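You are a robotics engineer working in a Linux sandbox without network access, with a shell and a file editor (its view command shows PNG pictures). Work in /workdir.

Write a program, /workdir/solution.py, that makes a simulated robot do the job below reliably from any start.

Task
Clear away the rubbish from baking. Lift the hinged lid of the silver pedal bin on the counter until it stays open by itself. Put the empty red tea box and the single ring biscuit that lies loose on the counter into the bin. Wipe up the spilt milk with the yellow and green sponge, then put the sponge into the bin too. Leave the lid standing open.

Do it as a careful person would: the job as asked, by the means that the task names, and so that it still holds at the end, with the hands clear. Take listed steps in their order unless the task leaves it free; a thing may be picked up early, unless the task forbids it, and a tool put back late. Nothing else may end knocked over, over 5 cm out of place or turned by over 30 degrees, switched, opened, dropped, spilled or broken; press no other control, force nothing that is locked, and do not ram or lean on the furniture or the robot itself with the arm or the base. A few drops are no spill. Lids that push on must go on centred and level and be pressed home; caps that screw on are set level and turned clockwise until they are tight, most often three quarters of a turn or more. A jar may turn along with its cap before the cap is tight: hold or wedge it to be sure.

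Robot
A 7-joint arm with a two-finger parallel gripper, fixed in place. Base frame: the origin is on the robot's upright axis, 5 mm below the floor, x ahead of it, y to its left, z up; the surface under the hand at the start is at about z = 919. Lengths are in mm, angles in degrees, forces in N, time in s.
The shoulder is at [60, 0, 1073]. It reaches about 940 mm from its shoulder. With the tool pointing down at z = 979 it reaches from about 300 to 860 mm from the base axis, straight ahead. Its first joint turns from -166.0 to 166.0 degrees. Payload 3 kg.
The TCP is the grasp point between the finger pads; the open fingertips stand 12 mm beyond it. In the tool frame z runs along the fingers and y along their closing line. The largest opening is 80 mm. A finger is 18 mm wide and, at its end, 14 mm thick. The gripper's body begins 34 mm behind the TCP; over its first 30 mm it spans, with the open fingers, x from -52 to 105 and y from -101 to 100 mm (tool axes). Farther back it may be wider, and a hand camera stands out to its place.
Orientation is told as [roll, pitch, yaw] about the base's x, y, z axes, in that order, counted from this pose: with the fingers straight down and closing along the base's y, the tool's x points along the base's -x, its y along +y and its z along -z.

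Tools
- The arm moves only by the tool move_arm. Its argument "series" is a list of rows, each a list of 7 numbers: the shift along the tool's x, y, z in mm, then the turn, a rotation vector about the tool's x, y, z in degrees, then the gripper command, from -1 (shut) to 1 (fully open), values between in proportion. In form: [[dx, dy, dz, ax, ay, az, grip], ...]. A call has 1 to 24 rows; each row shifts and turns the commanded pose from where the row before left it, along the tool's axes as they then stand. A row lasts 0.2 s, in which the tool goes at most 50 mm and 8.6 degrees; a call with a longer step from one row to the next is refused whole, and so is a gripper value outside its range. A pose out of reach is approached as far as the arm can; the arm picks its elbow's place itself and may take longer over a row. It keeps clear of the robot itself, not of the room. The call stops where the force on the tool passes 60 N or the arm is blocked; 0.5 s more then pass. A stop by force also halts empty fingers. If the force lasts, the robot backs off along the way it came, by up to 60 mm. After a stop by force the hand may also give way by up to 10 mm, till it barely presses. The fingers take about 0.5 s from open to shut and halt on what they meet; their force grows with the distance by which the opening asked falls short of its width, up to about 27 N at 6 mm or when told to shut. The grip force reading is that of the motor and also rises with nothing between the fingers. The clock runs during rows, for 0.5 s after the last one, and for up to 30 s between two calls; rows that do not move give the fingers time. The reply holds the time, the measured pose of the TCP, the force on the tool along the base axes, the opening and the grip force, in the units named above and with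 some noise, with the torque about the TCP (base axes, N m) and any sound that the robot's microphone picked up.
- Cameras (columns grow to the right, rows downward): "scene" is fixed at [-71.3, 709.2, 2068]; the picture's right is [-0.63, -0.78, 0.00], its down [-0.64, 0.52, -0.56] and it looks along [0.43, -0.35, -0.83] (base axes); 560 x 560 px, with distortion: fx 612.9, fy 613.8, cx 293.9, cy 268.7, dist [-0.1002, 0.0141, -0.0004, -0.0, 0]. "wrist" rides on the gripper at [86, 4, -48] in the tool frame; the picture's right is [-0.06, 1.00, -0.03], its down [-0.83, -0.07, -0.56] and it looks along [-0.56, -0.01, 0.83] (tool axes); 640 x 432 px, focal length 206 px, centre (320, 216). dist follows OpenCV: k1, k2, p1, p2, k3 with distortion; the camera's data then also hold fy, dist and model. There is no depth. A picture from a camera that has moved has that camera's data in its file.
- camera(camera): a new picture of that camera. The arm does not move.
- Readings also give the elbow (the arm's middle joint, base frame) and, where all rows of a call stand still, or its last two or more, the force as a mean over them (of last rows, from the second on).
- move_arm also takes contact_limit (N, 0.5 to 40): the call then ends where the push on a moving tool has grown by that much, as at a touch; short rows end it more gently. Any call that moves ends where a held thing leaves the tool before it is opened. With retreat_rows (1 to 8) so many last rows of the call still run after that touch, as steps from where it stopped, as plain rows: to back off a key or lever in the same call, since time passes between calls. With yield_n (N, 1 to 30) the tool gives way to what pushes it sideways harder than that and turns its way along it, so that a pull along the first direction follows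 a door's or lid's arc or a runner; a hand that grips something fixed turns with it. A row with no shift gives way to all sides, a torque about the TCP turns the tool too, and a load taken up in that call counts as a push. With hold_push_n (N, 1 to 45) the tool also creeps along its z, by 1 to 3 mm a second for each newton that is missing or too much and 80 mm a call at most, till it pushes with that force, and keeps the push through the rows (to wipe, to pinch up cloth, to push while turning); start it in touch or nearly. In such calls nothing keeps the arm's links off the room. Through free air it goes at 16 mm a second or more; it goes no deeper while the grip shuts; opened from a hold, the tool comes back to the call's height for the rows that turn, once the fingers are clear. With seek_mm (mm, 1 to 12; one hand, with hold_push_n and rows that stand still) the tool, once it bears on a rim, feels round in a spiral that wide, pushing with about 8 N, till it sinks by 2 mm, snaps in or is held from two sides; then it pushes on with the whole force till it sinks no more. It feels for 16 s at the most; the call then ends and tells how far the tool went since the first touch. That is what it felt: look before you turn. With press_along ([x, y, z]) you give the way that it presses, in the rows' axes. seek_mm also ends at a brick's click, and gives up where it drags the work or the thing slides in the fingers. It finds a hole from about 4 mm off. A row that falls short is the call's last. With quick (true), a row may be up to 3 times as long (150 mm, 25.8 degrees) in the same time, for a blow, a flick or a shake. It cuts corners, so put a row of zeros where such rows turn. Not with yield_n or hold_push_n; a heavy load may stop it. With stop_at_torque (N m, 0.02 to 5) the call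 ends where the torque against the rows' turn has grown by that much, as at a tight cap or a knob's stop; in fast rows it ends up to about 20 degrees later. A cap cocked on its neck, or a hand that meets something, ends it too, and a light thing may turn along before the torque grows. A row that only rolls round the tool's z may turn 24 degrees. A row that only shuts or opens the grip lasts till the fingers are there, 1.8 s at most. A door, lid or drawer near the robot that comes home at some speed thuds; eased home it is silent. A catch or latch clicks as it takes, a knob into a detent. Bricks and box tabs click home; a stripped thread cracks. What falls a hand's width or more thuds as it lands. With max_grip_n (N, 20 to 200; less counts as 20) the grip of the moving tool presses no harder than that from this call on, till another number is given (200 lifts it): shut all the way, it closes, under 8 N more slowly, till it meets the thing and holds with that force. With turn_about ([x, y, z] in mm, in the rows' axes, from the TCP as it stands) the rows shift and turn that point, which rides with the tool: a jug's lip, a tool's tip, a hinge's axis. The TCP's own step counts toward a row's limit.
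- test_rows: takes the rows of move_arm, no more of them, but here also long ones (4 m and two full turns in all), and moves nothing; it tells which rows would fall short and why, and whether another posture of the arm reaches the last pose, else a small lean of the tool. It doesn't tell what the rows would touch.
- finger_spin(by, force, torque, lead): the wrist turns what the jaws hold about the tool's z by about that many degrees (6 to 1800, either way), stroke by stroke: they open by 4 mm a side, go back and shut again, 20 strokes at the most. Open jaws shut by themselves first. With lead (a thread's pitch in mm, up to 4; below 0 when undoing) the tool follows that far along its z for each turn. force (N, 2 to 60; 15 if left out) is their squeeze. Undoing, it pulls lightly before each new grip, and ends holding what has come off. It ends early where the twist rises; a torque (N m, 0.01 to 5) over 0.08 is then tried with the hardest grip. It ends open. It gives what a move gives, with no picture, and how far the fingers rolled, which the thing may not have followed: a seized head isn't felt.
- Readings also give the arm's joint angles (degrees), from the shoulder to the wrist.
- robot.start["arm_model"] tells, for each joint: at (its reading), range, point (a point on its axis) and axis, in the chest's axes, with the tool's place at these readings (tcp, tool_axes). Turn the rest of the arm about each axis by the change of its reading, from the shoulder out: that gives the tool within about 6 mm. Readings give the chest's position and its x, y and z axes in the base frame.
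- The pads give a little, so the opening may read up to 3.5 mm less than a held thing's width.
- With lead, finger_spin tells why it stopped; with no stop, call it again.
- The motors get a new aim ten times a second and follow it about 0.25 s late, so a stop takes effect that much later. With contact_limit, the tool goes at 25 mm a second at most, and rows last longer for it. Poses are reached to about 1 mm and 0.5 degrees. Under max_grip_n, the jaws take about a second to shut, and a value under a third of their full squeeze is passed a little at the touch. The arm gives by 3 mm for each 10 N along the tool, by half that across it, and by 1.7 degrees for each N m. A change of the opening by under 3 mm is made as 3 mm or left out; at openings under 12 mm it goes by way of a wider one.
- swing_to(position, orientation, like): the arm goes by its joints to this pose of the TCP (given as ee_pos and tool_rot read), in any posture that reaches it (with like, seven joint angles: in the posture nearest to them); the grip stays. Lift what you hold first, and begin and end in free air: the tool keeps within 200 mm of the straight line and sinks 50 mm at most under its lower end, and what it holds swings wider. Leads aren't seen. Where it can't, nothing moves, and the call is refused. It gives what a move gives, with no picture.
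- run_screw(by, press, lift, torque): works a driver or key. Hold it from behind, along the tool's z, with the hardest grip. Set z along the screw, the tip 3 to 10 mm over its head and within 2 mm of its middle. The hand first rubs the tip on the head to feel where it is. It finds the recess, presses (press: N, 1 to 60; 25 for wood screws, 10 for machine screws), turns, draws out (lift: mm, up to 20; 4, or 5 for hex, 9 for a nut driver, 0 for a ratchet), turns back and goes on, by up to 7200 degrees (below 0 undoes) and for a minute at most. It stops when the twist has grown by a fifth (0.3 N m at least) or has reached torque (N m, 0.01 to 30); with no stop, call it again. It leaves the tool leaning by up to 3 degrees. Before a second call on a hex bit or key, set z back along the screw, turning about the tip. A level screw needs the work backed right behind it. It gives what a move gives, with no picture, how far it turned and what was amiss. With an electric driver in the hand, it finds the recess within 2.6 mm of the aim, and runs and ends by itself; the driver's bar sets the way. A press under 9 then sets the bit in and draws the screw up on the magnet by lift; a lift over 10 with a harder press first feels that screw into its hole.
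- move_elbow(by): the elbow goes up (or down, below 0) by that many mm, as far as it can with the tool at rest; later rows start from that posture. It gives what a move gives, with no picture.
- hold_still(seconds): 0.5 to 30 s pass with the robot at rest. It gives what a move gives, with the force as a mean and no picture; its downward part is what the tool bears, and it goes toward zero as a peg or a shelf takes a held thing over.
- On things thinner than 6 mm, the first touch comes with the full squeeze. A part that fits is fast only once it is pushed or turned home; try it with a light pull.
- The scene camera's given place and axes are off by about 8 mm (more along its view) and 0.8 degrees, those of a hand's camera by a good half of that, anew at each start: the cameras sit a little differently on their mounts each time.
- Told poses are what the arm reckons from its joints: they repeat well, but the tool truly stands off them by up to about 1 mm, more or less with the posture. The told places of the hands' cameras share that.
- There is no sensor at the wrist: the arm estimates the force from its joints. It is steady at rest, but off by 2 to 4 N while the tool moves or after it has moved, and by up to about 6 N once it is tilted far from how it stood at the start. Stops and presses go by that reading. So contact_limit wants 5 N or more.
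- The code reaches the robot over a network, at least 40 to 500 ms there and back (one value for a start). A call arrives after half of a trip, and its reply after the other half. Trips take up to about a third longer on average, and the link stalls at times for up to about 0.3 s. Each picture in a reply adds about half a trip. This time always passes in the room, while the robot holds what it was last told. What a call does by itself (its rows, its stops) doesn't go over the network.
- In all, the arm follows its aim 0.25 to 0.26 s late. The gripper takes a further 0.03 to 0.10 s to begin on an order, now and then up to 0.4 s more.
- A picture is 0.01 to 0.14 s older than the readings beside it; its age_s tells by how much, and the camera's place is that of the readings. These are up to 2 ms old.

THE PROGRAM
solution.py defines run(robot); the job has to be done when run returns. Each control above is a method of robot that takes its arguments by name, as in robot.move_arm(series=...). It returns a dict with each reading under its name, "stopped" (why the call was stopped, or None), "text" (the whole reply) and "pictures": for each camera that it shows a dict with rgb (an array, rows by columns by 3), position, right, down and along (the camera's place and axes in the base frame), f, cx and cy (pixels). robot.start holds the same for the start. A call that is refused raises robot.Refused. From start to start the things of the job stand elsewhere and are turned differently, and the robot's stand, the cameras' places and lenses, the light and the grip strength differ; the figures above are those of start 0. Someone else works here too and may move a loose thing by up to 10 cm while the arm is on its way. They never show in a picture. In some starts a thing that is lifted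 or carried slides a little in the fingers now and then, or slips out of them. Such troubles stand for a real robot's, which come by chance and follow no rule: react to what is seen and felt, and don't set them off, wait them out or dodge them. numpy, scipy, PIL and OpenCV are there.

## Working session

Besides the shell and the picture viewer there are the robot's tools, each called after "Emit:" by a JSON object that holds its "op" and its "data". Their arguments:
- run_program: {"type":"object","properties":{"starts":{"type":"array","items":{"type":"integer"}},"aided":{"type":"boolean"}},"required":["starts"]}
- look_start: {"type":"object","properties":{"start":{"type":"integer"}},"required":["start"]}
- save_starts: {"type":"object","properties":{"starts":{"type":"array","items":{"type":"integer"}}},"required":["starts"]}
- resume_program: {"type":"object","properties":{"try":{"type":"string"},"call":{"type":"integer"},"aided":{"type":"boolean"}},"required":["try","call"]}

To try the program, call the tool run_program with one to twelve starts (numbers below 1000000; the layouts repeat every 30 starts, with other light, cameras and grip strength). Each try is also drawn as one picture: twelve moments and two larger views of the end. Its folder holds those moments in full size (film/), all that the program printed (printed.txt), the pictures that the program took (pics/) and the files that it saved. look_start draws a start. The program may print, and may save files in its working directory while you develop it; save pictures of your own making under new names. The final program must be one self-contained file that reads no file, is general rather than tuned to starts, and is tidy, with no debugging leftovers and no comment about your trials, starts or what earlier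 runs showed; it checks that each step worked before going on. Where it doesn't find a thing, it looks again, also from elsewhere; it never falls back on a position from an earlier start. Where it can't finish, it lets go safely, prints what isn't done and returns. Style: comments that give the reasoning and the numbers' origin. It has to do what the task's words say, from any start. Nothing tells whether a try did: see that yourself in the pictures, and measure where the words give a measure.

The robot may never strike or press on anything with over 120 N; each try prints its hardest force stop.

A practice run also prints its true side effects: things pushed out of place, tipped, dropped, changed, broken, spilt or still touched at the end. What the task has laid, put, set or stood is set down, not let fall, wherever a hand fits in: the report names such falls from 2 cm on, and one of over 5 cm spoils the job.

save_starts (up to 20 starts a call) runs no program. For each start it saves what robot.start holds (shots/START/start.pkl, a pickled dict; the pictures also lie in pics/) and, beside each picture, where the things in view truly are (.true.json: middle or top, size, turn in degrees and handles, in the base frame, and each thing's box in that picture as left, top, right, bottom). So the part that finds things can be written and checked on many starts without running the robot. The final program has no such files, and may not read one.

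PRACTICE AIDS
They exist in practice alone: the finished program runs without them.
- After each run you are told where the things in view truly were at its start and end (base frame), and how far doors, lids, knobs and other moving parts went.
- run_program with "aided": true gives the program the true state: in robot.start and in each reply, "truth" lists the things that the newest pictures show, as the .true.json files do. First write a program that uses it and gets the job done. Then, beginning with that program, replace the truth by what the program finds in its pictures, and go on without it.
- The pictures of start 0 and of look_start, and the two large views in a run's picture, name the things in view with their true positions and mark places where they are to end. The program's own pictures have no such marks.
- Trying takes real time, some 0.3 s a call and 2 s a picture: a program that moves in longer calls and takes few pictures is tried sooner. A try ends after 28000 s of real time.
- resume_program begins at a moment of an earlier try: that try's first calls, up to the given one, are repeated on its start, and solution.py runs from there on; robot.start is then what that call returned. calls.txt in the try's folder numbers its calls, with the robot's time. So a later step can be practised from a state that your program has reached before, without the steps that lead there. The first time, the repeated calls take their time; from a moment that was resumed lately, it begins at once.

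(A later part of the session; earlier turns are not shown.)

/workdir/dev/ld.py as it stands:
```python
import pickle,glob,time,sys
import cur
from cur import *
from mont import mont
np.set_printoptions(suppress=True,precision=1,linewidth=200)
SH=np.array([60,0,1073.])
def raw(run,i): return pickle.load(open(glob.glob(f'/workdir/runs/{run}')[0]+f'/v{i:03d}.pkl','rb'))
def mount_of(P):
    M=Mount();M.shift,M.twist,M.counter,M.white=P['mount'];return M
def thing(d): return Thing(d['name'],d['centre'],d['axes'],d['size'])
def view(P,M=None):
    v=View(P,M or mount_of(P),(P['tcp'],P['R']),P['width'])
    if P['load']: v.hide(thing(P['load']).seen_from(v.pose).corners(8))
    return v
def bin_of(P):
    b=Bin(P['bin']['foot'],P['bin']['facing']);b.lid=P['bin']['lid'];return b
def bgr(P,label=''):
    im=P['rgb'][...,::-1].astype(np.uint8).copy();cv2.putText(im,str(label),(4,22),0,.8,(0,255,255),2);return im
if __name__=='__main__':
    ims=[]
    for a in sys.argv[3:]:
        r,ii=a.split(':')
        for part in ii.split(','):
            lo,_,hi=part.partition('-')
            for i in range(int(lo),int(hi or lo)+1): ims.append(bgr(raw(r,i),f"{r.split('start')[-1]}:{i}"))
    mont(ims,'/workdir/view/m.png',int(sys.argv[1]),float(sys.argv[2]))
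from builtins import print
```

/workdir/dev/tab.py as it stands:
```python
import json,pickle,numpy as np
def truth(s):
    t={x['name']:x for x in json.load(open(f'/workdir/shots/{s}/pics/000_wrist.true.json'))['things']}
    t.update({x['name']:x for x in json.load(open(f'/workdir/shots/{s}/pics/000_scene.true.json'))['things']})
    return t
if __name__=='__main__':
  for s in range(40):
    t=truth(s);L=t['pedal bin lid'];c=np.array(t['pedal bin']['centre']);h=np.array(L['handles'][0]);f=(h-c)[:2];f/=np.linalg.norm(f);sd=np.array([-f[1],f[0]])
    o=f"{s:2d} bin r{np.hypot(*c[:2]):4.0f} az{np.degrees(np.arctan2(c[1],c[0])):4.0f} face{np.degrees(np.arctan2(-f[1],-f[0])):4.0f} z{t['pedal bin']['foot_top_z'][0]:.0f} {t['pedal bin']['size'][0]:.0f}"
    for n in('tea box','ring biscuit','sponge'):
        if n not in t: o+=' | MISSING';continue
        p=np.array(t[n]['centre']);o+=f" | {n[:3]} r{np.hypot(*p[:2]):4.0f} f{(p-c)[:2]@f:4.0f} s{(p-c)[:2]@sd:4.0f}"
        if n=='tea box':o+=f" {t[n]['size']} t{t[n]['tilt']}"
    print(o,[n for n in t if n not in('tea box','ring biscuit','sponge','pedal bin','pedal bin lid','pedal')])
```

```bash
cd /workdir; wc -l src/*; cat src/20_arm.py
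```

```text
   123 src/10_base.py
    66 src/15_debug.py
   191 src/20_arm.py
   233 src/30_view.py
   150 src/40_bin.py
   414 src/45_things.py
   161 src/50_pilot.py
    88 src/60_grips.py
   702 src/70_job.py
     9 src/95_debug.py
  2137 total
# ------------------------------------------------------------------ the arm

class Body:
    """Reach and shape of the arm with its elbow on top, for many poses at once.

    The controller keeps the arm off itself but not off the room, so every way
    is first tried on this model.
    """

    def __init__(self, start):
        model = start["arm_model"]
        point, axis = np.array(model["point"]), np.array(model["axis"])
        self.shoulder = point[1] + start["chest position"]
        upper, fore = point[3] - point[1], point[4] - point[3]
        self.upper, self.fore = np.linalg.norm(upper), np.linalg.norm(fore)
        # Both links are cranked: they stand at an angle to their own axes.
        self.upper_crank = angle_about(axis[3], axis[2], upper)
        self.fore_crank = angle_about(axis[3], fore, axis[4])
        hand = np.array(model["tcp"]) - point[5]
        self.hand_length = hand @ axis[6]
        self.hand_offset = np.linalg.norm(hand - self.hand_length * axis[6])
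        self.range = np.array(model["range"], float)
        self.range[0] = -125, 125   # farther round, the arm meets the post at the robot's back
        picture = start["pictures"]["wrist"]
        tcp, axes = pose_of(start)
        self.camera = axes.T @ (picture["position"] - tcp)
        # Balls (x, y, z, radius) in the tool frame: the palm, the flange with
        # its plug, the box on the palm's back, the camera and its stalk.
        self.hand = np.vstack([
            lattice([-8, 8], np.linspace(-89, 89, 9), [-46], [13]),
            lattice([-12, 12], np.linspace(-86, 86, 7), [-68, -90], [18]),
            lattice([0], [0], [-125, -165, -205, -245], [47]),
            [[0, -62, -122, 27], [-36, 0, -70, 24], [55, 0, -85, 18],
             [*(self.camera + [5, 0, -8]), 17]]])

    def _links(self, azimuth, lift, bend):
        """Elbow, wrist and forearm axis for angles of joints 1, 2 and 4."""
        def along(angle):
            angle = np.radians(angle)[:, None]
            return heading(azimuth) * np.sin(angle) + UP * np.cos(angle)
        elbow = self.shoulder + self.upper * along(lift + self.upper_crank)
        wrist = elbow + self.fore * along(lift + bend - self.fore_crank)
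        return elbow, wrist, along(lift + bend)

    def solve(self, places, axes):
        """Joint angles for tool poses, and the reserve (mm or degrees) to their limits."""
        pointing = axes[:, :, 2]
        flange = places - self.hand_length * pointing - self.shoulder
        forearm = unit(flange * FLAT) + UP * np.maximum(dot(pointing, unit(flange * FLAT)), 0)[:, None]
        # The wrist lies beside the tool's axis, on the side that the forearm
        # comes from; each depends on the other, so they are found in turns.
        for _ in range(10):
            side = unit(forearm - dot(forearm, pointing)[:, None] * pointing)
            wrist = flange - self.hand_offset * side
            span = np.linalg.norm(wrist, axis=1)
            cosine = (span ** 2 - self.upper ** 2 - self.fore ** 2) / (2 * self.upper * self.fore)
            fold = np.arccos(np.clip(cosine, -1, 1))
            rise = np.arctan2(self.fore * np.sin(fold), self.upper + self.fore * np.cos(fold))
            q1 = bearing(wrist)
            q2 = np.degrees(np.arccos(wrist[:, 2] / span) - rise) - self.upper_crank
            q4 = np.degrees(fold) + self.upper_crank + self.fore_crank
            forearm = unit(0.3 * forearm + self._links(q1, q2, q4)[2])
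        pitch_axis = unit(np.cross(forearm, pointing))
        q5 = angle_about(forearm, heading(q1 + 90), pitch_axis)
        q6 = angle_about(pitch_axis, forearm, pointing)
        middle = self.range[6].mean()
        q7 = (angle_about(pointing, pitch_axis, axes[:, :, 1]) - middle + 180) % 360 - 180 + middle
        q = np.stack([q1, q2, 0 * q1, q4, q5, q6, q7], axis=1)
        to_stop = np.minimum(q - self.range[:, 0], self.range[:, 1] - q)
        # Joint 4 is judged by the span instead: close to the base the arm
        # swings its elbow aside, down to a span of 185. A wrist straighter
        # than 12 degrees lets the elbow wander.
        reserve = np.min([np.delete(to_stop, 3, axis=1).min(axis=1) - 8, q6 - 12,
                          self.upper + self.fore - 6 - span, span - 185], axis=0)
        settled = np.abs(dot(pitch_axis, side)) < 0.02
        return q, np.where(settled, reserve, np.minimum(reserve, -1))

    def frames(self, q):
        """Tool places and axes, elbows, wrists and axes of joints 5 and 6."""
        def spin(v, axis, degrees):
            return Rotation.from_rotvec(axis * degrees[:, None], degrees=True).apply(v)
        elbow, wrist, forearm = self._links(q[:, 0], q[:, 1], q[:, 3])
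        pitch_axis = spin(heading(q[:, 0] + 90), forearm, q[:, 4])
        pointing = spin(forearm, pitch_axis, q[:, 5])
        closing = spin(pitch_axis, pointing, q[:, 6])
        places = wrist + self.hand_offset * np.cross(pointing, pitch_axis) + self.hand_length * pointing
        axes = np.stack([np.cross(closing, pointing), closing, pointing], axis=2)
        return places, axes, elbow, wrist, forearm, pitch_axis

    def balls(self, q):
        """Centres and radii of balls that cover elbow, forearm and hand."""
        places, axes, elbow, wrist, forearm, pitch_axis = self.frames(q)
        # (back from the wrist, out along joint 6, radius): the forearm passes
        # the wrist on one side and stands out 130 mm there.
        limb = np.array([[0, 0, 53], [0, 40, 54], [0, 82, 54], [50, 10, 50], [50, 70, 52],
                         [100, 10, 50], [100, 60, 52], [160, 35, 58], [220, 10, 60], [290, 0, 60]], float)
        on_limb = (wrist[:, None] - limb[:, :1] * forearm[:, None] + limb[:, 1:2] * pitch_axis[:, None])
        on_hand = places[:, None] + np.einsum("nij,mj->nmi", axes, self.hand[:, :3])
        return (np.concatenate([elbow[:, None], on_limb, on_hand], axis=1),
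                np.concatenate([[105], limb[:, 2], self.hand[:, 3]]))


def pose_of(reply):
    axes = Rotation.from_euler("xyz", reply["tool_rot"], degrees=True).as_matrix() @ DOWN
    return np.array(reply["ee_pos"], float), axes


def finger_balls(opening):
    """Balls over both fingers in the tool frame; they thicken toward the palm."""
    return np.array([[0, side * (opening / 2 + out), z, radius] for side in (-1, 1)
                     for out, z, radius in ((7, 2, 11), (12, -18, 14))], float)


def straight(start, goals, step, angle=8.0):
    """Poses along straight lines through the goals, at most step mm and angle apart."""
    poses = []
    place, axes = start
    for goal, goal_axes in goals:
        rotation = turn_between(axes, goal_axes)
        count = int(max(np.linalg.norm(goal - place) / step, np.linalg.norm(rotation) / angle)) + 1
        for share in np.arange(1, count + 1) / count:
            part = Rotation.from_rotvec(rotation * share, degrees=True).as_matrix()
            poses.append((place + (goal - place) * share, axes @ part))
        place, axes = goal, goal_axes
    return poses


def stacked(poses):
    return np.array([p for p, _ in poses], float), np.array([a for _, a in poses])


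class Arm:
    """Moves the robot through absolute poses and keeps its latest readings."""

    def __init__(self, robot):
        self.robot = robot
        self.opening = float(robot.start["gripper_width"])
        self._read(robot.start)

    def _read(self, reply):
        self.reply = reply
        self.place, self.axes = self.pose = pose_of(reply)
        self.width = reply["gripper_width"]

    def _send(self, rows, **options):
        grip = float(np.clip(2 * self.opening / OPEN - 1, -1, 1))
        self._read(self.robot.move_arm(series=[[*map(float, row), grip] for row in rows], **options))
        DEBUG_REPLY(self.reply)
        if self.opening == 0 and "left the tool" in (self.reply["stopped"] or ""):
            raise Slipped("it slipped out of the fingers")

    def follow(self, goals, step=40.0, **options):
        """Go through the poses at step mm a row. False if stopped or short of them."""
        poses = [self.pose] + straight(self.pose, goals, step)
        rows = [[*axes.T @ (next_place - place), *turn_between(axes, next_axes)]
                for (place, axes), (next_place, next_axes) in zip(poses, poses[1:])]
        for first in range(0, len(rows), 24):
            self._send(rows[first:first + 24], **options)
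            # A row out of reach is no stop: only the pose tells of it.
            aim, _ = poses[min(first + 24, len(rows))]
            if self.reply["stopped"] or np.linalg.norm(self.place - aim) > 12:
                if not self.reply["stopped"]: DEBUG('SHORT', aim, self.place, self.reply['joint angles'], self.reply['text'][-300:])
                return False
        return True

    def move(self, goals, step=40.0, **options):
        if not self.follow(goals, step, **options):
            raise Trouble(f"the arm did not get there ({self.reply['stopped'] or 'out of reach'})")

    def feel(self, goal):
        """Go slowly to the goal; False if something is in the way. The force is only an
        estimate, off by up to 4 N, so a touch counts once a second go gets no farther."""
        for go in range(4):
            before = self.place
            if self.follow([goal], step=5, contact_limit=6):
                return True
            if go and np.linalg.norm(self.place - before) < 5:
                break
        return False

    def jaws(self, opening):
        """Open or shut, with the gentlest grip that the jaws have."""
        self.opening = opening
        self._send([[0] * 6] * 2, max_grip_n=20)

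    def raise_elbow(self, height):
        """Bring the elbow back on top, as the model has it; turning lets it drift aside."""
        missing = height - self.reply["elbow"][2]
        if missing > 3:
            self._read(self.robot.move_elbow(by=float(missing)))
```

```bash
cd /workdir; cat src/50_pilot.py
```

```text
# ------------------------------------------------------- moving about the room

class Room:
    """What is known to stand where."""

    def __init__(self, mount):
        self.mount = mount
        self.counter = self.bin = self.bowl = None
        self.things = {}

    def distance(self, points, without):
        """Distance from the nearest solid, leaving out those named."""
        up = points[..., 2] - self.mount.counter
        solids = {name: thing.distance for name, thing in self.things.items()}
        solids["counter"] = lambda _: up
        if self.bin is not None:
            solids.update(bin=self.bin.distance, lid=self.bin.lid_distance)
        if self.bowl is not None:
            solids["bowl"] = lambda _: box_distance([self.bowl[2] + 3, 0.82 * self.bowl[2]],
                                                    flat_distance(points, self.bowl), up)
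        return np.min([np.full(up.shape, 1000.0)]
                      + [solid(points) for name, solid in solids.items() if name not in without], axis=0)


def backed_off(pose, distance):
    place, axes = pose
    return place - distance * axes[:, 2], axes


def raised(pose, height):
    return pose[0] + height * UP, pose[1]


def apart(a, b):
    """How far two poses differ, in mm and degrees together."""
    return np.linalg.norm(a[0] - b[0]) + np.linalg.norm(turn_between(a[1], b[1]))


def tightness(clearance, needed, wanted):
    """Cost of passing this close: none from wanted on, 100 at needed, endless under it."""
    share = np.clip((wanted - clearance) / (wanted - needed), 0, 1)
    return np.where(clearance < needed, np.inf, 100 * share ** 2)


class Pilot:
    """Takes the hand, and what it holds, through the room without touching it."""

    def __init__(self, robot):
        self.robot, self.arm, self.body = robot, Arm(robot), Body(robot.start)
        self.mount = Mount()
        self.room = Room(self.mount)
        self.load = None   # the thing in the hand, in the tool frame

    def clearance(self, poses, **options):
        """Room to spare at each pose; -1000 if it is out of reach."""
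        q, reserve = self.body.solve(*stacked(poses))
        spare = np.full(len(q), -1000.0)
        if (reserve > 0).any():
            spare[reserve > 0] = self._spare(q[reserve > 0], **options)
        return spare

    def _spare(self, q, opening=None, without=(), touching=(), load=None):
        """Room to spare at rows of joint angles. Solids in without are left out;
        those in touching only for the fingers and their load."""
        places, axes, *_ = self.body.frames(q)
        centres, radii = self.body.balls(q)
        ends = finger_balls(self.arm.width if opening is None else opening)
        if load or self.load:
            ends = np.vstack([ends, (load or self.load).balls()])
        on_ends = places[:, None] + np.einsum("nij,mj->nmi", axes, ends[:, :3])
        # The controller doesn't know of the load: keep it off the robot's own trunk.
        trunk = box_distance([110, self.body.shoulder[2] + 80],
                             flat_distance(on_ends, self.body.shoulder), on_ends[..., 2])
        return np.minimum(
            (self.room.distance(centres, without) - radii).min(axis=1),
            (np.minimum(self.room.distance(on_ends, (*without, *touching)), trunk) - ends[:, 3]).min(axis=1))

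    def least_clearance(self, ways, **options):
        """The least room to spare along each of several lists of poses."""
        spare = self.clearance([pose for way in ways for pose in way], **options)
        return np.minimum.reduceat(spare, np.cumsum([0] + [len(way) for way in ways[:-1]]))

    def effort(self, poses):
        """Cost of poses that are far from the present one, twist the wrist far or fold the arm tightly."""
        q, _ = self.body.solve(*stacked([self.arm.pose, *poses]))
        twist = np.abs(q[1:, [4, 6]] - self.body.range[[4, 6]].mean(axis=1))
        return (np.abs(q[1:] - q[0]).sum(axis=1) / 30 + np.sum((twist / [40, 70]) ** 2, axis=1)
                + 3 * np.maximum(q[1:, 3] - 155, 0))

    def _by_joints(self, stations):
        """Joint angles that turn evenly from station to station. Unlike a straight
        line, such a way stays in reach if its stations are."""
        q, _ = self.body.solve(*stacked(stations))
        # 3 degrees at the shoulder or elbow move the tool by about 40 mm.
        counts = [int(np.max(np.abs(b - a) / [3, 3, 3, 4, 7, 7, 7])) + 2 for a, b in zip(q, q[1:])]
        return np.vstack([q[:1]] + [np.linspace(a, b, count)[1:] for a, b, count in zip(q, q[1:], counts)])

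    def _detours(self, pose):
        """Stations to pass near one end of a way: none, above it, or drawn in toward the robot."""
        azimuth = bearing(pose[0] - self.body.shoulder)
        foot = self.body.shoulder * FLAT + self.mount.counter * UP
        stations = [raised(pose, 80), raised(pose, 220), backed_off(pose, 120)]
        stations += [(foot + radius * heading(azimuth + aside) + height * UP, attitude(azimuth + aside, 10))
                     for radius, aside, height in ((400, 0, 250), (400, 0, 500), (480, -30, 500))]
        return [[]] + [[station] for station, spare in zip(stations, self.clearance(stations)) if spare > 15]

    def travel(self, goal):
        """Go to the goal by the shortest way that leaves room. With a load, ways that
        stay over the counter come first, so that nothing can fall to the floor."""
        if self.clearance([goal])[0] < 0:
            raise Trouble("the place to go to is not free or not in reach")
        best, best_cost = None, np.inf
        for first, last in itertools.product(self._detours(self.arm.pose), self._detours(goal)):
            angles = self._by_joints([self.arm.pose, *first, *last, goal])
            (places, axes, *_), spare = self.body.frames(angles), self._spare(angles)
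            gone = np.cumsum(np.linalg.norm(np.diff(places, axis=0, prepend=places[:1]), axis=1))
            # 35 mm to spare, or near its ends no less than the ends have.
            wanted = np.minimum(np.minimum(spare[0] + gone / 4, spare[-1] + (gone[-1] - gone) / 4), 35)
            cost = gone[-1] + 5 * len(angles) + 30 * np.maximum(wanted - spare, 0).max()
            if self.load is not None:
                cost += np.maximum(100 - self.room.counter.inside(places), 0).max()
            if cost < best_cost and np.all(spare > np.minimum(wanted, 18) - 4):
                best, best_cost = list(zip(places, axes)), cost
        if best is None:
            raise Trouble("no free way was found")
        self.arm.move(best[1:-1] + [goal], step=48)
        self.settle()

    def settle(self):
        q, _ = self.body.solve(*stacked([self.arm.pose]))
        self.arm.raise_elbow(self.body.frames(q)[2][0, 2])

    def look(self):
        """A view from where the hand is."""
        time.sleep(0.2)   # a picture may be 0.14 s older than the pose that comes with it
        reply = self.robot.camera(camera="wrist")
        view = View(reply["pictures"]["wrist"], self.mount, self.arm.pose, self.arm.width)
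        if self.load is not None:
            view.hide(self.load.seen_from(self.arm.pose).corners(8))
        DEBUG_VIEW(self, reply, view)
        return view

    def look_at(self, point, yaw=0.0, slant=15.0, distance=300.0):
        """A view of the point from as near as there is room to this distance, this slant
        from the vertical and this yaw from the arm's own direction."""
        azimuth = bearing(point - self.body.shoulder)
        # The point is to show midway between the picture's top and the fingers, or their load.
        off_axis = 18 if self.load is None else 7
        sight = turn([0, 1, 0], -off_axis) @ UP
        changes = lattice(range(-60, 61, 20), range(-36, 37, 12), [0, 70, 140, 220])
        poses = []
        for more_yaw, more_slant, farther in changes:
            axes = attitude(azimuth + yaw + more_yaw, slant - off_axis + more_slant)
            poses.append((point - axes @ (self.body.camera + (distance + farther) * sight), axes))
        cost = np.sum((changes / [10, 5, 25]) ** 2, axis=1) + tightness(self.clearance(poses), 20, 40)
        if np.isinf(cost.min()):
            raise Trouble("there is no room to look from")
        self.travel(poses[np.argmin(cost)])
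        return self.look()
```

```bash
cd /workdir; sed -n 1,330p src/70_job.py
```

```text
# --------------------------------------------------------------------- the job

class Job:
    """The steps of the job. Each raises Trouble if it did not work, and can be begun again."""

    def __init__(self, robot):
        self.pilot = pilot = Pilot(robot)
        self.arm, self.room, self.mount = pilot.arm, pilot.room, pilot.mount
        self.shoulder = pilot.body.shoulder
        self.middle = self.shoulder + 350 * heading(15.0)   # of what the arm can reach
        self.surveyed = False
        self.milk = None
        self.sizes = {}
        self.binned = set()
        self.lost = {}         # where things slipped out of the hand
        self.drags = []        # from where things were drawn, and which way
        self.arcs = itertools.cycle([np.arange(-60.0, 91, 30), np.arange(75.0, -76, -30)])
        self.sides = itertools.cycle([60, -60, 30, -30])
        self.taken_at = None   # the grip in which the load was taken

    # ---- looking

    def sweep(self):
        """Views of the whole counter from an arc 120 mm above the shut bin;
        each sweep looks from between the places of the one before."""
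        views = []
        # On a plain circle, the counter's height could not be told from the camera's place.
        for azimuth, (out, yaw) in zip(next(self.arcs), itertools.cycle(((-45, 15), (45, 15), (-45, -15), (45, -15)))):
            poses = [(self.shoulder + (radius + out) * heading(azimuth) + 350 * UP, attitude(azimuth + yaw, -12))
                     for radius in (420, 360, 300)]
            spare = np.minimum(self.pilot.clearance(poses), 40)
            if spare.max() > 15:
                self.pilot.travel(poses[np.argmax(spare)])
                views.append(self.pilot.look())
        return views

    def past_bin(self, view):
        """The view without the bin, whose steel mirrors the things round it."""
        return view.without(self.room.bin.corners())

    def of_counter(self, view):
        """The view without anything that is known to stand on the counter."""
        return self.past_bin(view).without(*[thing.corners(4) for thing in self.room.things.values()])

    def take_stock(self, views):
        """Measure the counter in these views and find the rubbish and the milk on it."""
        room = self.room
        clear = [self.past_bin(view) for view in views]
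        room.things, self.sizes = {}, {}
        for name in (BOX, SPONGE):
            self.spot(name, clear, self.shoulder, 1000)
        room.counter = Counter(clear, self.middle, room.things.values())
        self.spot(BISCUIT, clear, self.shoulder, 1000)
        spots = lattice(*[range(-804, 805, 12)] * 2) + room.bin.foot[:2]
        room.bowl = find_bowl(clear, spots[(room.counter.inside(spots) > 0)
                                           & (flat_distance(spots, room.bin.foot) > 240)])
        self.milk = find_milk([self.of_counter(view) for view in views], room, self.shoulder)

    def survey(self):
        """Find the bin, the bowl, the rubbish and the milk, and how the camera truly sits."""
        room, mount = self.room, self.mount
        if room.bin is None:
            self.arm.move([raised(self.arm.pose, max(self.shoulder[2] + 340 - self.arm.place[2], 0))])
        far = self.sweep()
        mount.balance(far)
        mount.calibrate(far, self.middle, 800)
        spots = lattice(*[range(-848, 849, 16)] * 2)
        room.bin = find_bin(far, spots[np.abs(np.linalg.norm(spots, axis=1) - 620) < 220] + self.shoulder[:2])
        if room.bin is None:
            raise Trouble("the bin is not seen")
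        self.take_stock(far)
        # From one height and lean, a camera that sits higher looks like a counter that
        # lies lower. Closer views at other slants settle it, and show the milk free of glare.
        target = self.milk.mean(axis=0) if self.milk is not None else self.free_spots(self.middle)[0][1]
        near = [self.pilot.look_at(target, yaw, slant) for yaw, slant in ((70, 25), (0, 40), (-70, 15), (0, -15))]
        mount.calibrate([self.past_bin(view) for view in far + near], self.middle, 800)
        room.bin = find_bin(far, room.bin.foot[None, :2]) or room.bin
        self.take_stock(far + near)
        self.surveyed = True
        DEBUG('mount', mount.shift, mount.twist, mount.counter)
        DEBUG_BIN(room.bin)
        missing = [name for name in (BOX, BISCUIT, SPONGE) if name not in room.things] + ["milk"] * (self.milk is None)
        if missing:
            raise Trouble("not seen: " + ", ".join(missing))

    def bin_has_moved(self, view, tolerance):
        """Find the bin again near its last place. If it clearly stands elsewhere, note that."""
        room, old = self.room, self.room.bin
        found = find_bin([view], lattice(*[range(-120, 121, 12)] * 2) + old.foot[:2], old)
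        if found: DEBUG_BIN(found)
        if found is None or flat_distance(found.foot, old.foot) < tolerance:
            return False
        room.bin = found
        for name in self.binned & set(room.things):
            room.things[name] = room.things[name].held_from(old.pose).seen_from(found.pose)
        return True

    def spot(self, name, views, near, within, base=None, same_side_up=False):
        """Find a thing in these views, on the counter or the level base, and note it in the room."""
        room = self.room
        base = self.mount.counter if base is None else base
        if name == BISCUIT:
            def allowed(places):
                # Biscuits that are kept on a plate or in the bowl have no bare counter round them.
                return (flat_distance(places, near) < within) & (
                    (base > self.mount.counter) | room.counter.amid_bare(places))
            thing = find_ring(views, near, within, base, allowed)
        else:
            thing = find_block(views, name, near, within, base, self.sizes.get(name),
                               room.things.get(name), same_side_up, fallen=name == BOX and name in self.lost)
        if thing is not None:
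            room.things[name] = thing
            self.sizes.setdefault(name, thing.size)
        DEBUG_THING(name, thing)
        return thing

    def look_closely(self, name, foot):
        """Views that show the thing on the counter near this place; none if it is not there."""
        expected = self.room.things.get(name)
        views = [self.past_bin(self.pilot.look_at(foot + 30 * UP, distance=330))]
        thing = self.spot(name, views, foot, 300)
        if thing is None or not thing.lies_as(expected):
            # From one side alone, it may be hidden, or seem to lie another way.
            aim = foot + 30 * UP if thing is None else thing.centre
            views.append(self.past_bin(self.pilot.look_at(aim, next(self.sides), 30)))
            thing = self.spot(name, views, foot, 300)
        return views if thing else []

    def find(self, name):
        """Look for a thing where it was last, then in the bin, then all over the counter.
        Gives close views of it, or None if it is in the bin."""
        room = self.room
        for sweeps_left in (2, 1, 0):
            last = room.things[name].centre if name in room.things else self.lost.get(name)
            if last is not None:
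                foot = last * FLAT + self.mount.counter * UP
                if flat_distance(foot, room.bin.foot) > BIN_INSIDE:
                    views = self.look_closely(name, foot)
                    if views:
                        return views
                if flat_distance(foot, room.bin.foot) < 2 * BIN_RADIUS and self.find_in_bin(name, self.look_into_bin()):
                    self.binned.add(name)
                    return None
                room.things.pop(name, None)
            if sweeps_left:
                self.spot(name, [self.past_bin(view) for view in self.sweep()], self.shoulder, 1000)
        raise Hopeless("it is not seen")

    def look_into_bin(self):
        """Two views from just over the bin's mouth."""
        foot, views = self.room.bin.foot, []
        azimuth = bearing(foot - self.shoulder)
        for yaw in (-35, 35):
            poses = [(foot + (BIN_RIM + over) * UP, attitude(azimuth + yaw, lean, azimuth))
                     for lean, over in lattice((0, 10, 20), (45, 70))]
            self.pilot.travel(poses[np.argmax(np.minimum(self.pilot.clearance(poses), 25))])
            views.append(self.pilot.look())
        return views

    def find_in_bin(self, name, views):
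        """Find a thing on the bin's floor or on what is in there."""
        bin_ = self.room.bin
        views = [view.through(bin_.foot + BIN_INSIDE * heading(np.arange(0.0, 360, 10)) + BIN_RIM * UP)
                 if view.place[2] > bin_.foot[2] + BIN_RIM + 60 else view for view in views]
        levels = [self.room.things[other].top[2] for other in self.binned - {name} if other in self.room.things]
        return any(self.spot(name, views, bin_.foot, 100, base)
                   for base in sorted(levels, reverse=True) + [bin_.foot[2] + BIN_FLOOR])

    # ---- the lid

    def lid_ways(self):
        """Ways for the shut fingers from before the tab, under it, and up along its arc."""
        bin_ = self.room.bin
        askew = (bearing(bin_.foot - self.shoulder) - bin_.facing + 180) % 360 - 180
        # The fingertips' upper corner runs 5 mm outside the lid's edge, under the tab.
        radius = HINGE[0] + BIN_RADIUS + 7.5
        for last, lean, swing, share in itertools.product((90, 86, 82), (48, 55, 65), (22, 32, 42), (0, 0.5)):
            way = []
            for angle in np.linspace(-6, last, 25):
                done = max(angle, 0) / last
                axes = attitude(bin_.facing + share * done * askew, lean + swing * done)
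                way.append((bin_.hinge + radius * bin_.along_lid(angle) - axes @ [-9, 0, TIP], axes))
            before, after = [(place - distance * bin_.back, axes)
                             for (place, axes), distance in ((way[0], 40), (way[-1], 80))]
            yield 10 * (90 - last) + abs(lean - 55) + swing / 5 + 10 * share, last, [before, *way, after]

    def look_at_bin(self):
        """Look at the bin from its front and note the lid's angle and the bin's place."""
        bin_ = self.room.bin
        view = self.pilot.look_at(bin_.foot + 260 * UP - 60 * bin_.back, slant=38, distance=380)
        bin_.lid = find_lid(view, bin_)
        # This one view is good to about 4 mm, the many of the survey to 1 mm.
        if self.bin_has_moved(view, 7):
            self.room.bin.lid = find_lid(view, self.room.bin)

    def open_lid(self):
        pilot, arm = self.pilot, self.arm
        self.look_at_bin()
        if self.room.bin.lid >= LID_STAYS:
            return
        arm.jaws(0)
        costs, angles, ways = zip(*self.lid_ways())
        costs = (costs + tightness(pilot.least_clearance(ways, without=["lid"], touching=["bin"]), 3, 8)
                 + pilot.effort([way[0] for way in ways]))
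        if np.isinf(costs.min()):
            raise Trouble("the lid's tab is out of reach")
        before, under, *arc, after = ways[np.argmin(costs)]
        DEBUG('lid way', angles[np.argmin(costs)], costs.min())
        pilot.travel(before)
        if not arm.feel(under):
            arm.move([before])
            raise Trouble("the fingers met something on their way under the tab")
        # The lid takes a few newtons; much more would shove the bin.
        if not arm.follow(arc, step=20, contact_limit=20):
            passed = int(np.argmin([np.linalg.norm(place - arm.place) for place, _ in arc]))
            arm.move([*arc[:passed][::-1], under, before], step=10)
            raise Trouble("the lid did not go all the way")
        self.room.bin.lid = angles[np.argmin(costs)]
        arm.move([after], step=20)
        arm.jaws(OPEN)
        self.look_at_bin()
        if self.room.bin.lid < LID_STAYS:
            raise Trouble("the lid is not seen standing open")

    # ---- taking things

    def room_round(self, spots, name=None):
        """How free the counter is round these places, of all but the named thing:
        55 is just enough to stand the box there, 130 is plenty."""
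        room = self.room
        low = room.distance(spots, ["counter", name])
        if self.milk is not None:
            low = np.minimum(low, flat_distance(spots[:, None], self.milk[::5]).min(axis=1))
        # The bare patch shows about 20 mm too small. Low things count least; beside
        # the tall bin the hand needs more room, and what falls over the edge is lost.
        return np.min([room.counter.bare_round(spots) + 20, 1.5 * low - 25,
                       room.bin.distance(spots) - 80, 0.8 * room.counter.inside(spots)], axis=0)

    def unhandiness(self, spots):
        """Cost of places far from 560 mm off the shoulder, where the hand can lean every way."""
        return ((flat_distance(spots, self.shoulder) - 560) / 40) ** 2

    def free_spots(self, near, name=None):
        """Costs and places on the bare counter with room to set a thing down, the handiest first."""
        spots = lattice(*[range(-720, 721, 30)] * 2, [self.mount.counter]) + self.shoulder * FLAT
        cost = (tightness(self.room_round(spots, name), 55, 130) + self.unhandiness(spots)
                + (flat_distance(spots, near) / 50) ** 2)
        chosen = []
        while len(chosen) < 10 and np.isfinite(cost.min()):
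            chosen.append((cost.min(), spots[np.argmin(cost)]))
            cost[flat_distance(spots, chosen[-1][1]) < 70] = np.inf
        if not chosen:
            raise Trouble("no free place is seen on the counter")
        return chosen

    def grip_costs(self, name, grips):
        """Cost of coming in to, or leaving, each of these grips with open jaws."""
        ways = [[backed_off(grip, distance) for distance in (0, 35, STAND_OFF)] for grip in grips]
        pilot = self.pilot
        costs = (tightness(pilot.least_clearance(ways, opening=OPEN, without=[name, "counter"]), 6, 35)
                 + pilot.effort(grips) + (lean_of(grips) / 20) ** 2)
        return costs + tightness(pilot.clearance(grips, without=[name], touching=["counter"]), 8, 12)

    def final_costs(self, things):
        """For each of these placings of one thing, the cost of its best final grip."""
        grips = [final_grips(thing) for thing in things]
        costs = iter(self.grip_costs(things[0].name, sum(grips, [])) if any(grips) else [])
        return np.array([min(itertools.islice(costs, len(some)), default=np.inf) for some in grips])

    def shifts(self, thing):
        """Costs and choices (grip, tip, spin, spot) for setting a thing down so that a final grip has room."""
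        grips = all_grips(thing)
        # Deep grips hold best.
        costs = self.grip_costs(thing.name, grips) + 2 * (stacked(grips)[0][:, 2] - thing.top[2])
        usable = [index for index in np.argsort(costs)[:8] if np.isfinite(costs[index])]
        tips = [tip for tip in (0, -90, 90) if not tip or readiness(tipped(thing, tip, 0, UP)) > readiness(thing)]
        choices = list(itertools.product(tips, range(-150, 181, 30), self.free_spots(thing.centre, thing.name)))
        placings = [tipped(thing, tip, spin, spot) for tip, spin, (_, spot) in choices]
        options = []
        for (tip, spin, (cost, spot)), placed, final in zip(choices, placings, self.final_costs(placings)):
            # Short of a final grip, it still helps to tip the thing or to bring it to a better place.
            if final < ROOMY / 2 or tip or flat_distance(spot, thing.centre) > 60:
                # Seen straight into its dark mouth, the box shows little of itself.
                facing = max(placed.axes[:, 2] @ unit((self.shoulder - spot) * FLAT), 0)
                cost += ((final if final < ROOMY / 2 else 300) - 100 * readiness(placed)
                         + 15 * facing ** 2 + abs(spin) / 15)
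                options += [(cost + costs[index], carried(grips[index], thing, placed), (grips[index], tip, spin, spot))
                            for index in usable]
        if not options:
            return []
        costs, downs, choices = zip(*options)
        costs = costs + self.grip_costs(thing.name, downs)
        return [(costs[index], choices[index]) for index in np.argsort(costs)[:50] if np.isfinite(costs[index])]

    def plan_grip(self, thing):
        """The best grip, and None if it is the final one, else the way along which
        to shift the thing first. None if there is no such grip."""
        if self.final_costs([thing])[0] < ROOMY:
            grips = final_grips(thing)
            return grips[np.argmin(self.grip_costs(thing.name, grips))], None
        foot = thing.centre * FLAT + self.mount.counter * UP
        options = []
        for cost, (grip, tip, spin, spot) in self.shifts(thing) if all_grips(thing) else []:
            shares = np.linspace(0, 1, 15)
            line = np.linspace(foot, spot, len(shares))
            # It skims the counter: held at one end, the box could else swing down in the
            # fingers. Where the counter is not bare, it goes higher than a board or the sponge.
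            bare = self.room.counter.bare_round(line)
            hovers = (6, 28, 48) if bare.min() > min(bare[0] - 10, 30) and not thing.aslant else (28, 48)
            # Far out the hand cannot be righted: then the thing is drawn in before it is tipped.
            for feet in (line, spot + (line - spot) * (1 - shares[:, None]) ** 2):
                way = [carried(grip, thing, tipped(thing, share * tip, share * spin, at))
                       for share, at in zip(shares, feet)]
                options += [(cost + hover, grip, [raised(pose, hover) for pose in way] + way[-1:]) for hover in hovers]
        if not options:
            return None
        costs, grips, ways = zip(*options)
        spare = np.array([self.pilot.clearance(way, without=[thing.name], touching=["counter"],
                                               load=thing.held_from(grip)).min() for grip, way in zip(grips, ways)])
        costs = costs + tightness(spare, 6, 20)
        best = np.argmin(costs)
        DEBUG('plan', costs.min(), lean_of([grips[best], ways[best][-1]]), ways[best][-1][0], 'hover', (ways[best][-2][0] - ways[best][-1][0])[2], spare[best], best)
        return (grips[best], ways[best]) if np.isfinite(costs[best]) else None

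    def approach(self, name, views, aim, final):
        """Bring the hand over a thing that the views show, and look again.
        Gives the grip as all views have it, or None if the thing has been moved."""
        before = self.room.things[name]
        self.pilot.travel(backed_off(aim, STAND_OFF))
        view = self.past_bin(self.pilot.look())
```

```bash
cd /workdir; ls runs/054_start147 runs/054_start147/*; cat build.sh final.sh; cat src/15_debug.py; ./build.sh
```

```text
runs/054_start147/calls.txt
runs/054_start147/film.png
runs/054_start147/printed.txt
runs/054_start147/solution.py

runs/054_start147:
calls.txt
film
film.png
pics
printed.txt
solution.py

runs/054_start147/film:
00_0s.png
01_7s.png
02_19s.png
03_39s.png
04_46s.png
05_83s.png
06_89s.png
07_107s.png
08_114s.png
09_123s.png
10_138s.png
11_138s.png

runs/054_start147/pics:
000_scene.json
000_scene.png
000_wrist.json
000_wrist.png
004_wrist.json
004_wrist.png
006_wrist.json
006_wrist.png
009_wrist.json
009_wrist.png
011_wrist.json
011_wrist.png
014_wrist.json
014_wrist.png
016_wrist.json
016_wrist.png
019_wrist.json
019_wrist.png
022_wrist.json
022_wrist.png
025_wrist.json
025_wrist.png
028_wrist.json
028_wrist.png
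031_wrist.json
031_wrist.png
039_wrist.json
039_wrist.png
047_wrist.json
047_wrist.png
055_wrist.json
055_wrist.png
#!/bin/sh
cd /workdir; cat src/*.py > solution.py; cp solution.py dev/cur.py; python3 -c "import solution"
python3 dev/names.py
for x in "$@"; do cat dev/exp/$x.py >> solution.py; done
#!/bin/sh
# builds the final solution.py: no debug modules, no DEBUG lines
cd /workdir
cat $(ls src/*.py | grep -v debug) | grep -v 'DEBUG' | python3 -c "import sys;open('solution.py','w').write(sys.stdin.read().rstrip()+'\n')"
python3 -c "import solution"; python3 dev/names.py
awk 'length>120{print FILENAME": "FNR": "length}' solution.py; wc -l solution.py

import builtins
def LOG(*a):
    if __name__ == 'cur':
        builtins.print(*a)
    else:
        with open('log.txt', 'a') as f:
            builtins.print(*a, file=f)


def print(*a):
    LOG(*a)
    if __name__ != 'cur' and not a[0].startswith('done') and a[0] not in SAID and len(SAID) < 4:
        SAID.add(a[0])
        builtins.print(*a)
SAID = set()


def DEBUG(*a):
    LOG('  #', *[np.round(x, 2).tolist() if isinstance(x, (np.ndarray, float, np.floating)) and np.asarray(x).dtype != np.float32 else (np.round(np.asarray(x, float), 2).tolist() if isinstance(x, (np.ndarray, np.floating)) else x) for x in a])



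def DEBUG_REPLY(reply):
    extra = [l[:110] for l in reply['text'].split('\n')[9:] if not l.startswith(('chest', 'joints all', 'elbow', 'stops so'))]
    if extra:
        LOG('  !', reply['time'], reply['ee_pos'], reply['gripper_width'], extra)


import pickle
TRUTH = {}
COUNT = [0]


def DEBUG_VIEW(pilot, reply, view):
    TRUTH.update({x['name']: x for x in reply.get('truth') or []})
    m = pilot.mount
    COUNT[0] += 1
    P = dict(reply['pictures']['wrist'])
    P.update(tcp=pilot.arm.place, R=pilot.arm.axes, width=pilot.arm.width, truth=dict(TRUTH), mount=(m.shift, m.twist, m.counter, m.white),
             load=pilot.load and vars(pilot.load), bin=pilot.room.bin and vars(pilot.room.bin), things={k: vars(v) for k, v in pilot.room.things.items()})
    pickle.dump(P, open(f'v{COUNT[0]:03d}.pkl', 'wb'))
    note = ''
    if pilot.load is not None:
        t = TRUTH.get({'biscuit': 'ring biscuit'}.get(pilot.load.name, pilot.load.name))
        if t:
            note = ('load off', ((np.array(t['centre']) - pilot.arm.place) @ pilot.arm.axes - pilot.load.centre).round(1).tolist(), t.get('tilt'), pilot.arm.width, pilot.arm.reply['grasp_force'])
    DEBUG(f'view {COUNT[0]}', pilot.arm.reply['time'], pilot.arm.reply['joint angles'], *note)


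def DEBUG_LOOK(pilot):
    pilot.look()


def DEBUG_THING(name, thing):
    t = TRUTH.get({'biscuit': 'ring biscuit'}.get(name, name))
    if t:
        DEBUG('ERR', name, *(['none; true', t['centre']] if thing is None else [thing.centre - t['centre'], thing.size - t['size'] if 'size' in t else '', thing.upright, t.get('tilt')]))


def DEBUG_BIN(b):
    t = TRUTH.get('pedal bin')
    if t:
        DEBUG('ERR bin', b.foot - [*t['centre'][:2], t['foot_top_z'][0]], (b.facing - t['yaw']) % 180 - 90)
```

Emit:
{"op": "run_program", "data": {"starts": [147]}}

```text
start 147: the program ran to its end; ended at 149 s after 52 calls; force stops 0; side effects: sponge was laid on the spill, not wiped over it; picture: runs/056_start147/film.png
truly, at the start (base frame, mm): pedal bin lid middle [55.0, 661.0, 1287.0], turned to -0.0 degrees (shut 0.0, open 94.0); ring biscuit middle [458.0, 476.0, 930.0], turned 153.0 degrees; pedal bin middle [55.0, 662.0, 1096.0], turned -14.0 degrees; tea box middle [660.0, 435.0, 964.0], turned -131.0 degrees; sponge middle [283.0, 353.0, 940.0]
truly, at the end (base frame, mm): pedal bin lid middle [55.0, 661.0, 1287.0], turned to -0.0 degrees (shut 0.0, open 94.0); ring biscuit middle [458.0, 476.0, 930.0], turned 153.0 degrees; pedal bin middle [55.0, 662.0, 1096.0], turned -14.0 degrees; tea box middle [660.0, 435.0, 964.0], turned -131.0 degrees; sponge middle [283.0, 353.0, 940.0]
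truly, parts that move: pedal bin lid turns from 0 (shut) to 94 (open) degrees: -0 at the start, -0 to -0 on the way, -0 at the end; pedal turns from 0 (shut) to 6 (open) degrees: -0 at the start, -0 to -0 on the way, -0 at the end
  trouble: the arm did not get there (out of reach)
NOT DONE: open the lid: the arm did not get there (out of reach)
NOT DONE: put the tea box into the bin: the bin is not open
NOT DONE: put the biscuit into the bin: the bin is not open
```

View /workdir/runs/054_start147/film.png

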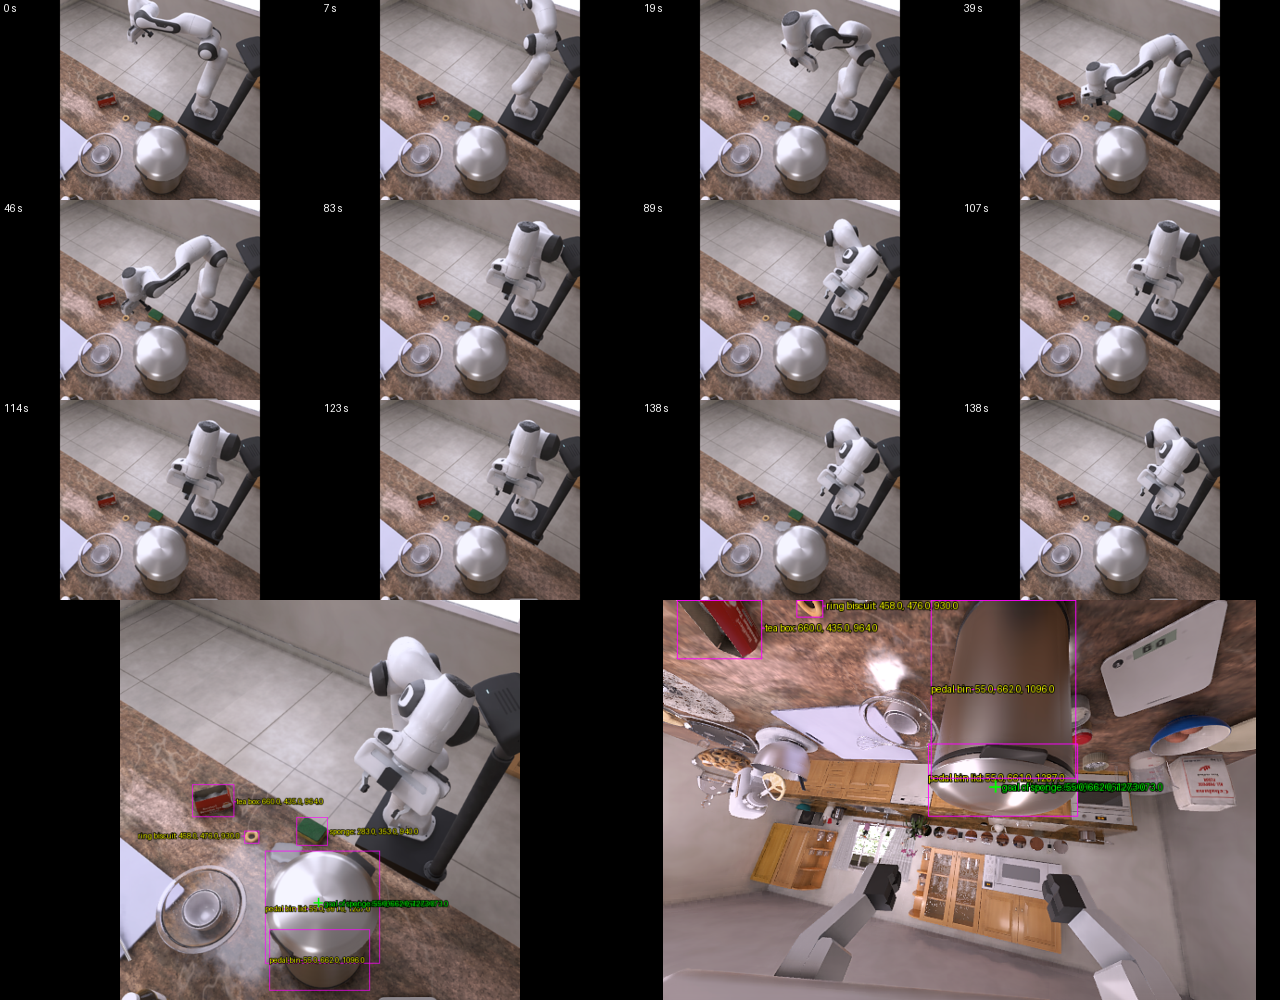

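```bash
cd /workdir; cut -c1-520 runs/056_start147/log.txt | head -50; cat dev/fake.py
```

```text
  # view 1 6.6 [-23.5, -12.2, -27.1, 74.0, -8.1, 128.6, -8.9]
  # view 2 9.5 [-14.1, 11.2, -18.7, 46.9, -0.5, 134.0, -18.2]
  # view 3 12.2 [2.4, -10.6, -3.4, 74.4, 2.8, 127.7, 15.7]
  # view 4 15.3 [18.8, 10.7, 12.3, 47.2, 1.6, 133.7, 17.0]
  # view 5 18.6 [31.7, -11.6, 24.0, 73.9, 0.6, 128.1, -20.1]
  # view 6 21.4 [59.6, 15.2, 46.7, 44.8, -15.1, 135.9, -8.0]
  # bin [54.58, 662.62] 0.23 0.36
  # tea box 0.64 [0.64, 0.29, 0.19] [0.0, 0.0, 1.0]
  # sponge 1.07 [1.07, 0.0, 0.0] [0.0, 0.0, 1.0]
  # ring [460.7, 477.5, 24.5] [1.29, 0.14, 0.22, 0.13]
  # bowl [400.82, 767.62, 128.75] 0.38
  # milk [320.42, 465.46, 929.3] 7343.75 0.73 -0.49 -0.07
  # view 7 37.7 [26.7, -9.4, 27.0, 114.7, 11.9, 72.3, -81.1]
  # view 8 42.3 [41.2, -34.0, 18.3, 145.4, 14.7, 45.9, -10.5]
  # view 9 45.2 [24.8, -3.6, 32.8, 107.9, 5.2, 76.7, 65.6]
  # view 10 49.5 [42.6, 30.1, 27.6, 65.0, -10.9, 108.3, 6.7]
  # bin [55.82, 662.62] 0.23 0.36
  # tea box 0.66 [0.66, 0.33, 0.2] [0.0, 0.0, 1.0]
  # sponge 1.06 [1.06, 0.23, 0.0] [0.0, 0.0, 1.0]
  # ring [461.2, 476.5, 23.75] [1.19, 0.22, 0.13, 0.14]
  # bowl [401.32, 767.5, 128.0] 0.37
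  # milk [320.67, 464.51, 925.29] 7287.5 0.76 -0.49 -0.06
  # mount [-0.39, -2.26, 4.66] [0.62, -0.07, 0.16] 925.29
  # view 11 74.6 [113.7, -14.0, -16.0, 78.6, -5.9, 95.0, 4.1]
  # mouth 140.33 120.33
  # bin [56.45, 663.25] 0.32 0.24
  # lid way 90 16.72
  ! 85.0 [19.9, 424.7, 1379.7] 0.0 ["out of reach, approached as far as the arm can: row 13 (row 13: the arm would meet the robot's body; short by "]
  # SHORT [8.62, 484.18, 1246.93] [19.9, 424.7, 1379.7] [137.9, -44.4, -18.9, 123.7, -50.0, 72.3, 51.1]  1353.0]
out of reach, approached as far as the arm can: row 13 (row 13: the arm would meet the robot's body; short by 14.0 mm and 2.0 degrees)
joints allow a turn about the tool's z of: [70.0, -130.0]
chest position: [0.2, 0.0, 1072.9]
chest axes: [[1.0, 0.0, 0.0], [0.0, 1.0, 0.0], [0.0, 0.0, 1.0]]
  trouble: the arm did not get there (out of reach)
  # view 12 90.6 [138.8, -16.8, -33.8, 77.8, -13.4, 96.4, 8.8]
  # mouth 130.0 111.67
  # bin [56.45, 662.0] 0.32 0.3
  # lid way 90 16.79
  ! 100.5 [20.3, 424.6, 1379.3] 0.0 ["out of reach, approached as far as the arm can: row 13 (row 13: the arm would meet the robot's body; short by "]
  # SHORT [8.62, 484.18, 1246.93] [20.3, 424.6, 1379.3] [139.4, -44.7, -19.5, 123.5, -50.8, 73.4, 52.0] .1, 1352.0]
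out of reach, approached as far as the arm can: row 13 (row 13: the arm would meet the robot's body; short by 14.0 mm and 2.0 degrees)
joints allow a turn about the tool's z of: [70.0, 0.0]
chest position: [0.2, 0.0, 1072.9]
chest axes: [[1.0, 0.0, 0.0], [0.0, 1.0, 0.0], [0.0, 0.0, 1.0]]
  trouble: the arm did not get there (out of reach)
  # view 13 106.2 [138.1, -18.5, -32.0, 80.3, -14.8, 94.7, 9.9]
  # mouth 139.67 119.67
  # bin [56.45, 662.0] 0.33 0.31
  # lid way 90 16.53
  ! 116.1 [20.0, 423.7, 1378.9] 0.0 ["out of reach, approached as far as the arm can: row 13 (row 13: the arm would meet the robot's body; short by "]
from ld import *
from tab import truth
class FakeRobot:
    def __init__(s,n): s.start=pickle.load(open(f'/workdir/shots/{n}/start.pkl','rb'))
def job_of(n):
    J=Job(FakeRobot(n));T=truth(n);t=T['pedal bin'];J.mount.counter=z0=t['foot_top_z'][0]
    L=T['pedal bin lid'];J.room.bin=Bin(np.array([*t['centre'][:2],z0]),float(bearing(np.array(L['pivot'])-L['handles'][0])))
    b=T['tea box'];J.room.things[BOX]=Thing(BOX,np.array(b['centre']),turn(UP,b['yaw']),np.array(b['size']))
    b=T['ring biscuit'];J.room.things[BISCUIT]=Thing(BISCUIT,np.array([*b['centre'][:2],z0+8.]),np.eye(3),np.array([48,48,16.]))
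    b=T['sponge'];J.room.things[SPONGE]=Thing(SPONGE,np.array([*b['centre'][:2],z0+16.]),np.eye(3),np.array([90,60,32.]))
    return J
def job_at(run,i):
    n=int(run.split('start')[1]);J=Job(FakeRobot(n%30));P=raw(run,i);m=J.mount;m.shift,m.twist,m.counter,m.white=P['mount']
    J.room.bin=bin_of(P);J.room.things={k:thing(v) for k,v in P['things'].items()}
    V=[J.past_bin(view(raw(run,k),m)) for k in range(1,11)];J.views=V
    J.room.counter=Counter(V,J.shoulder+350*heading(15.),J.room.things.values())
    for l in open(glob.glob(f'/workdir/runs/{run}')[0]+'/log.txt'):
        if l.startswith("  # bowl"): J.room.bowl=np.array(eval(l[l.index('['):l.index(']')+1]))
    J.milk=find_milk([J.of_counter(v) for v in V],J.room,J.shoulder)
    a=J.arm;a.place,a.axes=a.pose=P['tcp'],P['R'];a.width=P['width'];J.pilot.load=P['load'] and thing(P['load']);J.sizes={k:v.size for k,v in J.room.things.items()}
    cur.TRUTH.update(P['truth'])
    return J,P
import io,contextlib
def quiet(f,*a,**k):
    with contextlib.redirect_stdout(io.StringIO()): return f(*a,**k)
BALLS=['elbow']+[f'limb{i}' for i in range(10)]+['palm']*18+['palm2']*28+['flange']*4+['plug','backbox','stalk','camera']
def limits(J,pose,without=()):
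    q,r=J.pilot.body.solve(*stacked([pose]));c,rad=J.pilot.body.balls(q);o=[q[0].round().tolist(),round(r[0])]
    names=['counter','bin','lid','bowl',*J.room.things]
    for s in names:
        if s in without: continue
        d=J.room.distance(c[0],[x for x in names if x!=s])-rad
        if d.min()<40: o.append(f'{s}:{BALLS[d.argmin()]}:{d.min():.0f}')
    return o
def dry(J):
    """Arm that only goes where it is told."""
    a=J.arm
    def follow(goals,step=40,**o):
        a.place,a.axes=a.pose=goals[-1]; return True
    a.follow=follow
    def jaws(o): a.opening=a.width=o
    a.jaws=jaws; a.raise_elbow=lambda h:None
```

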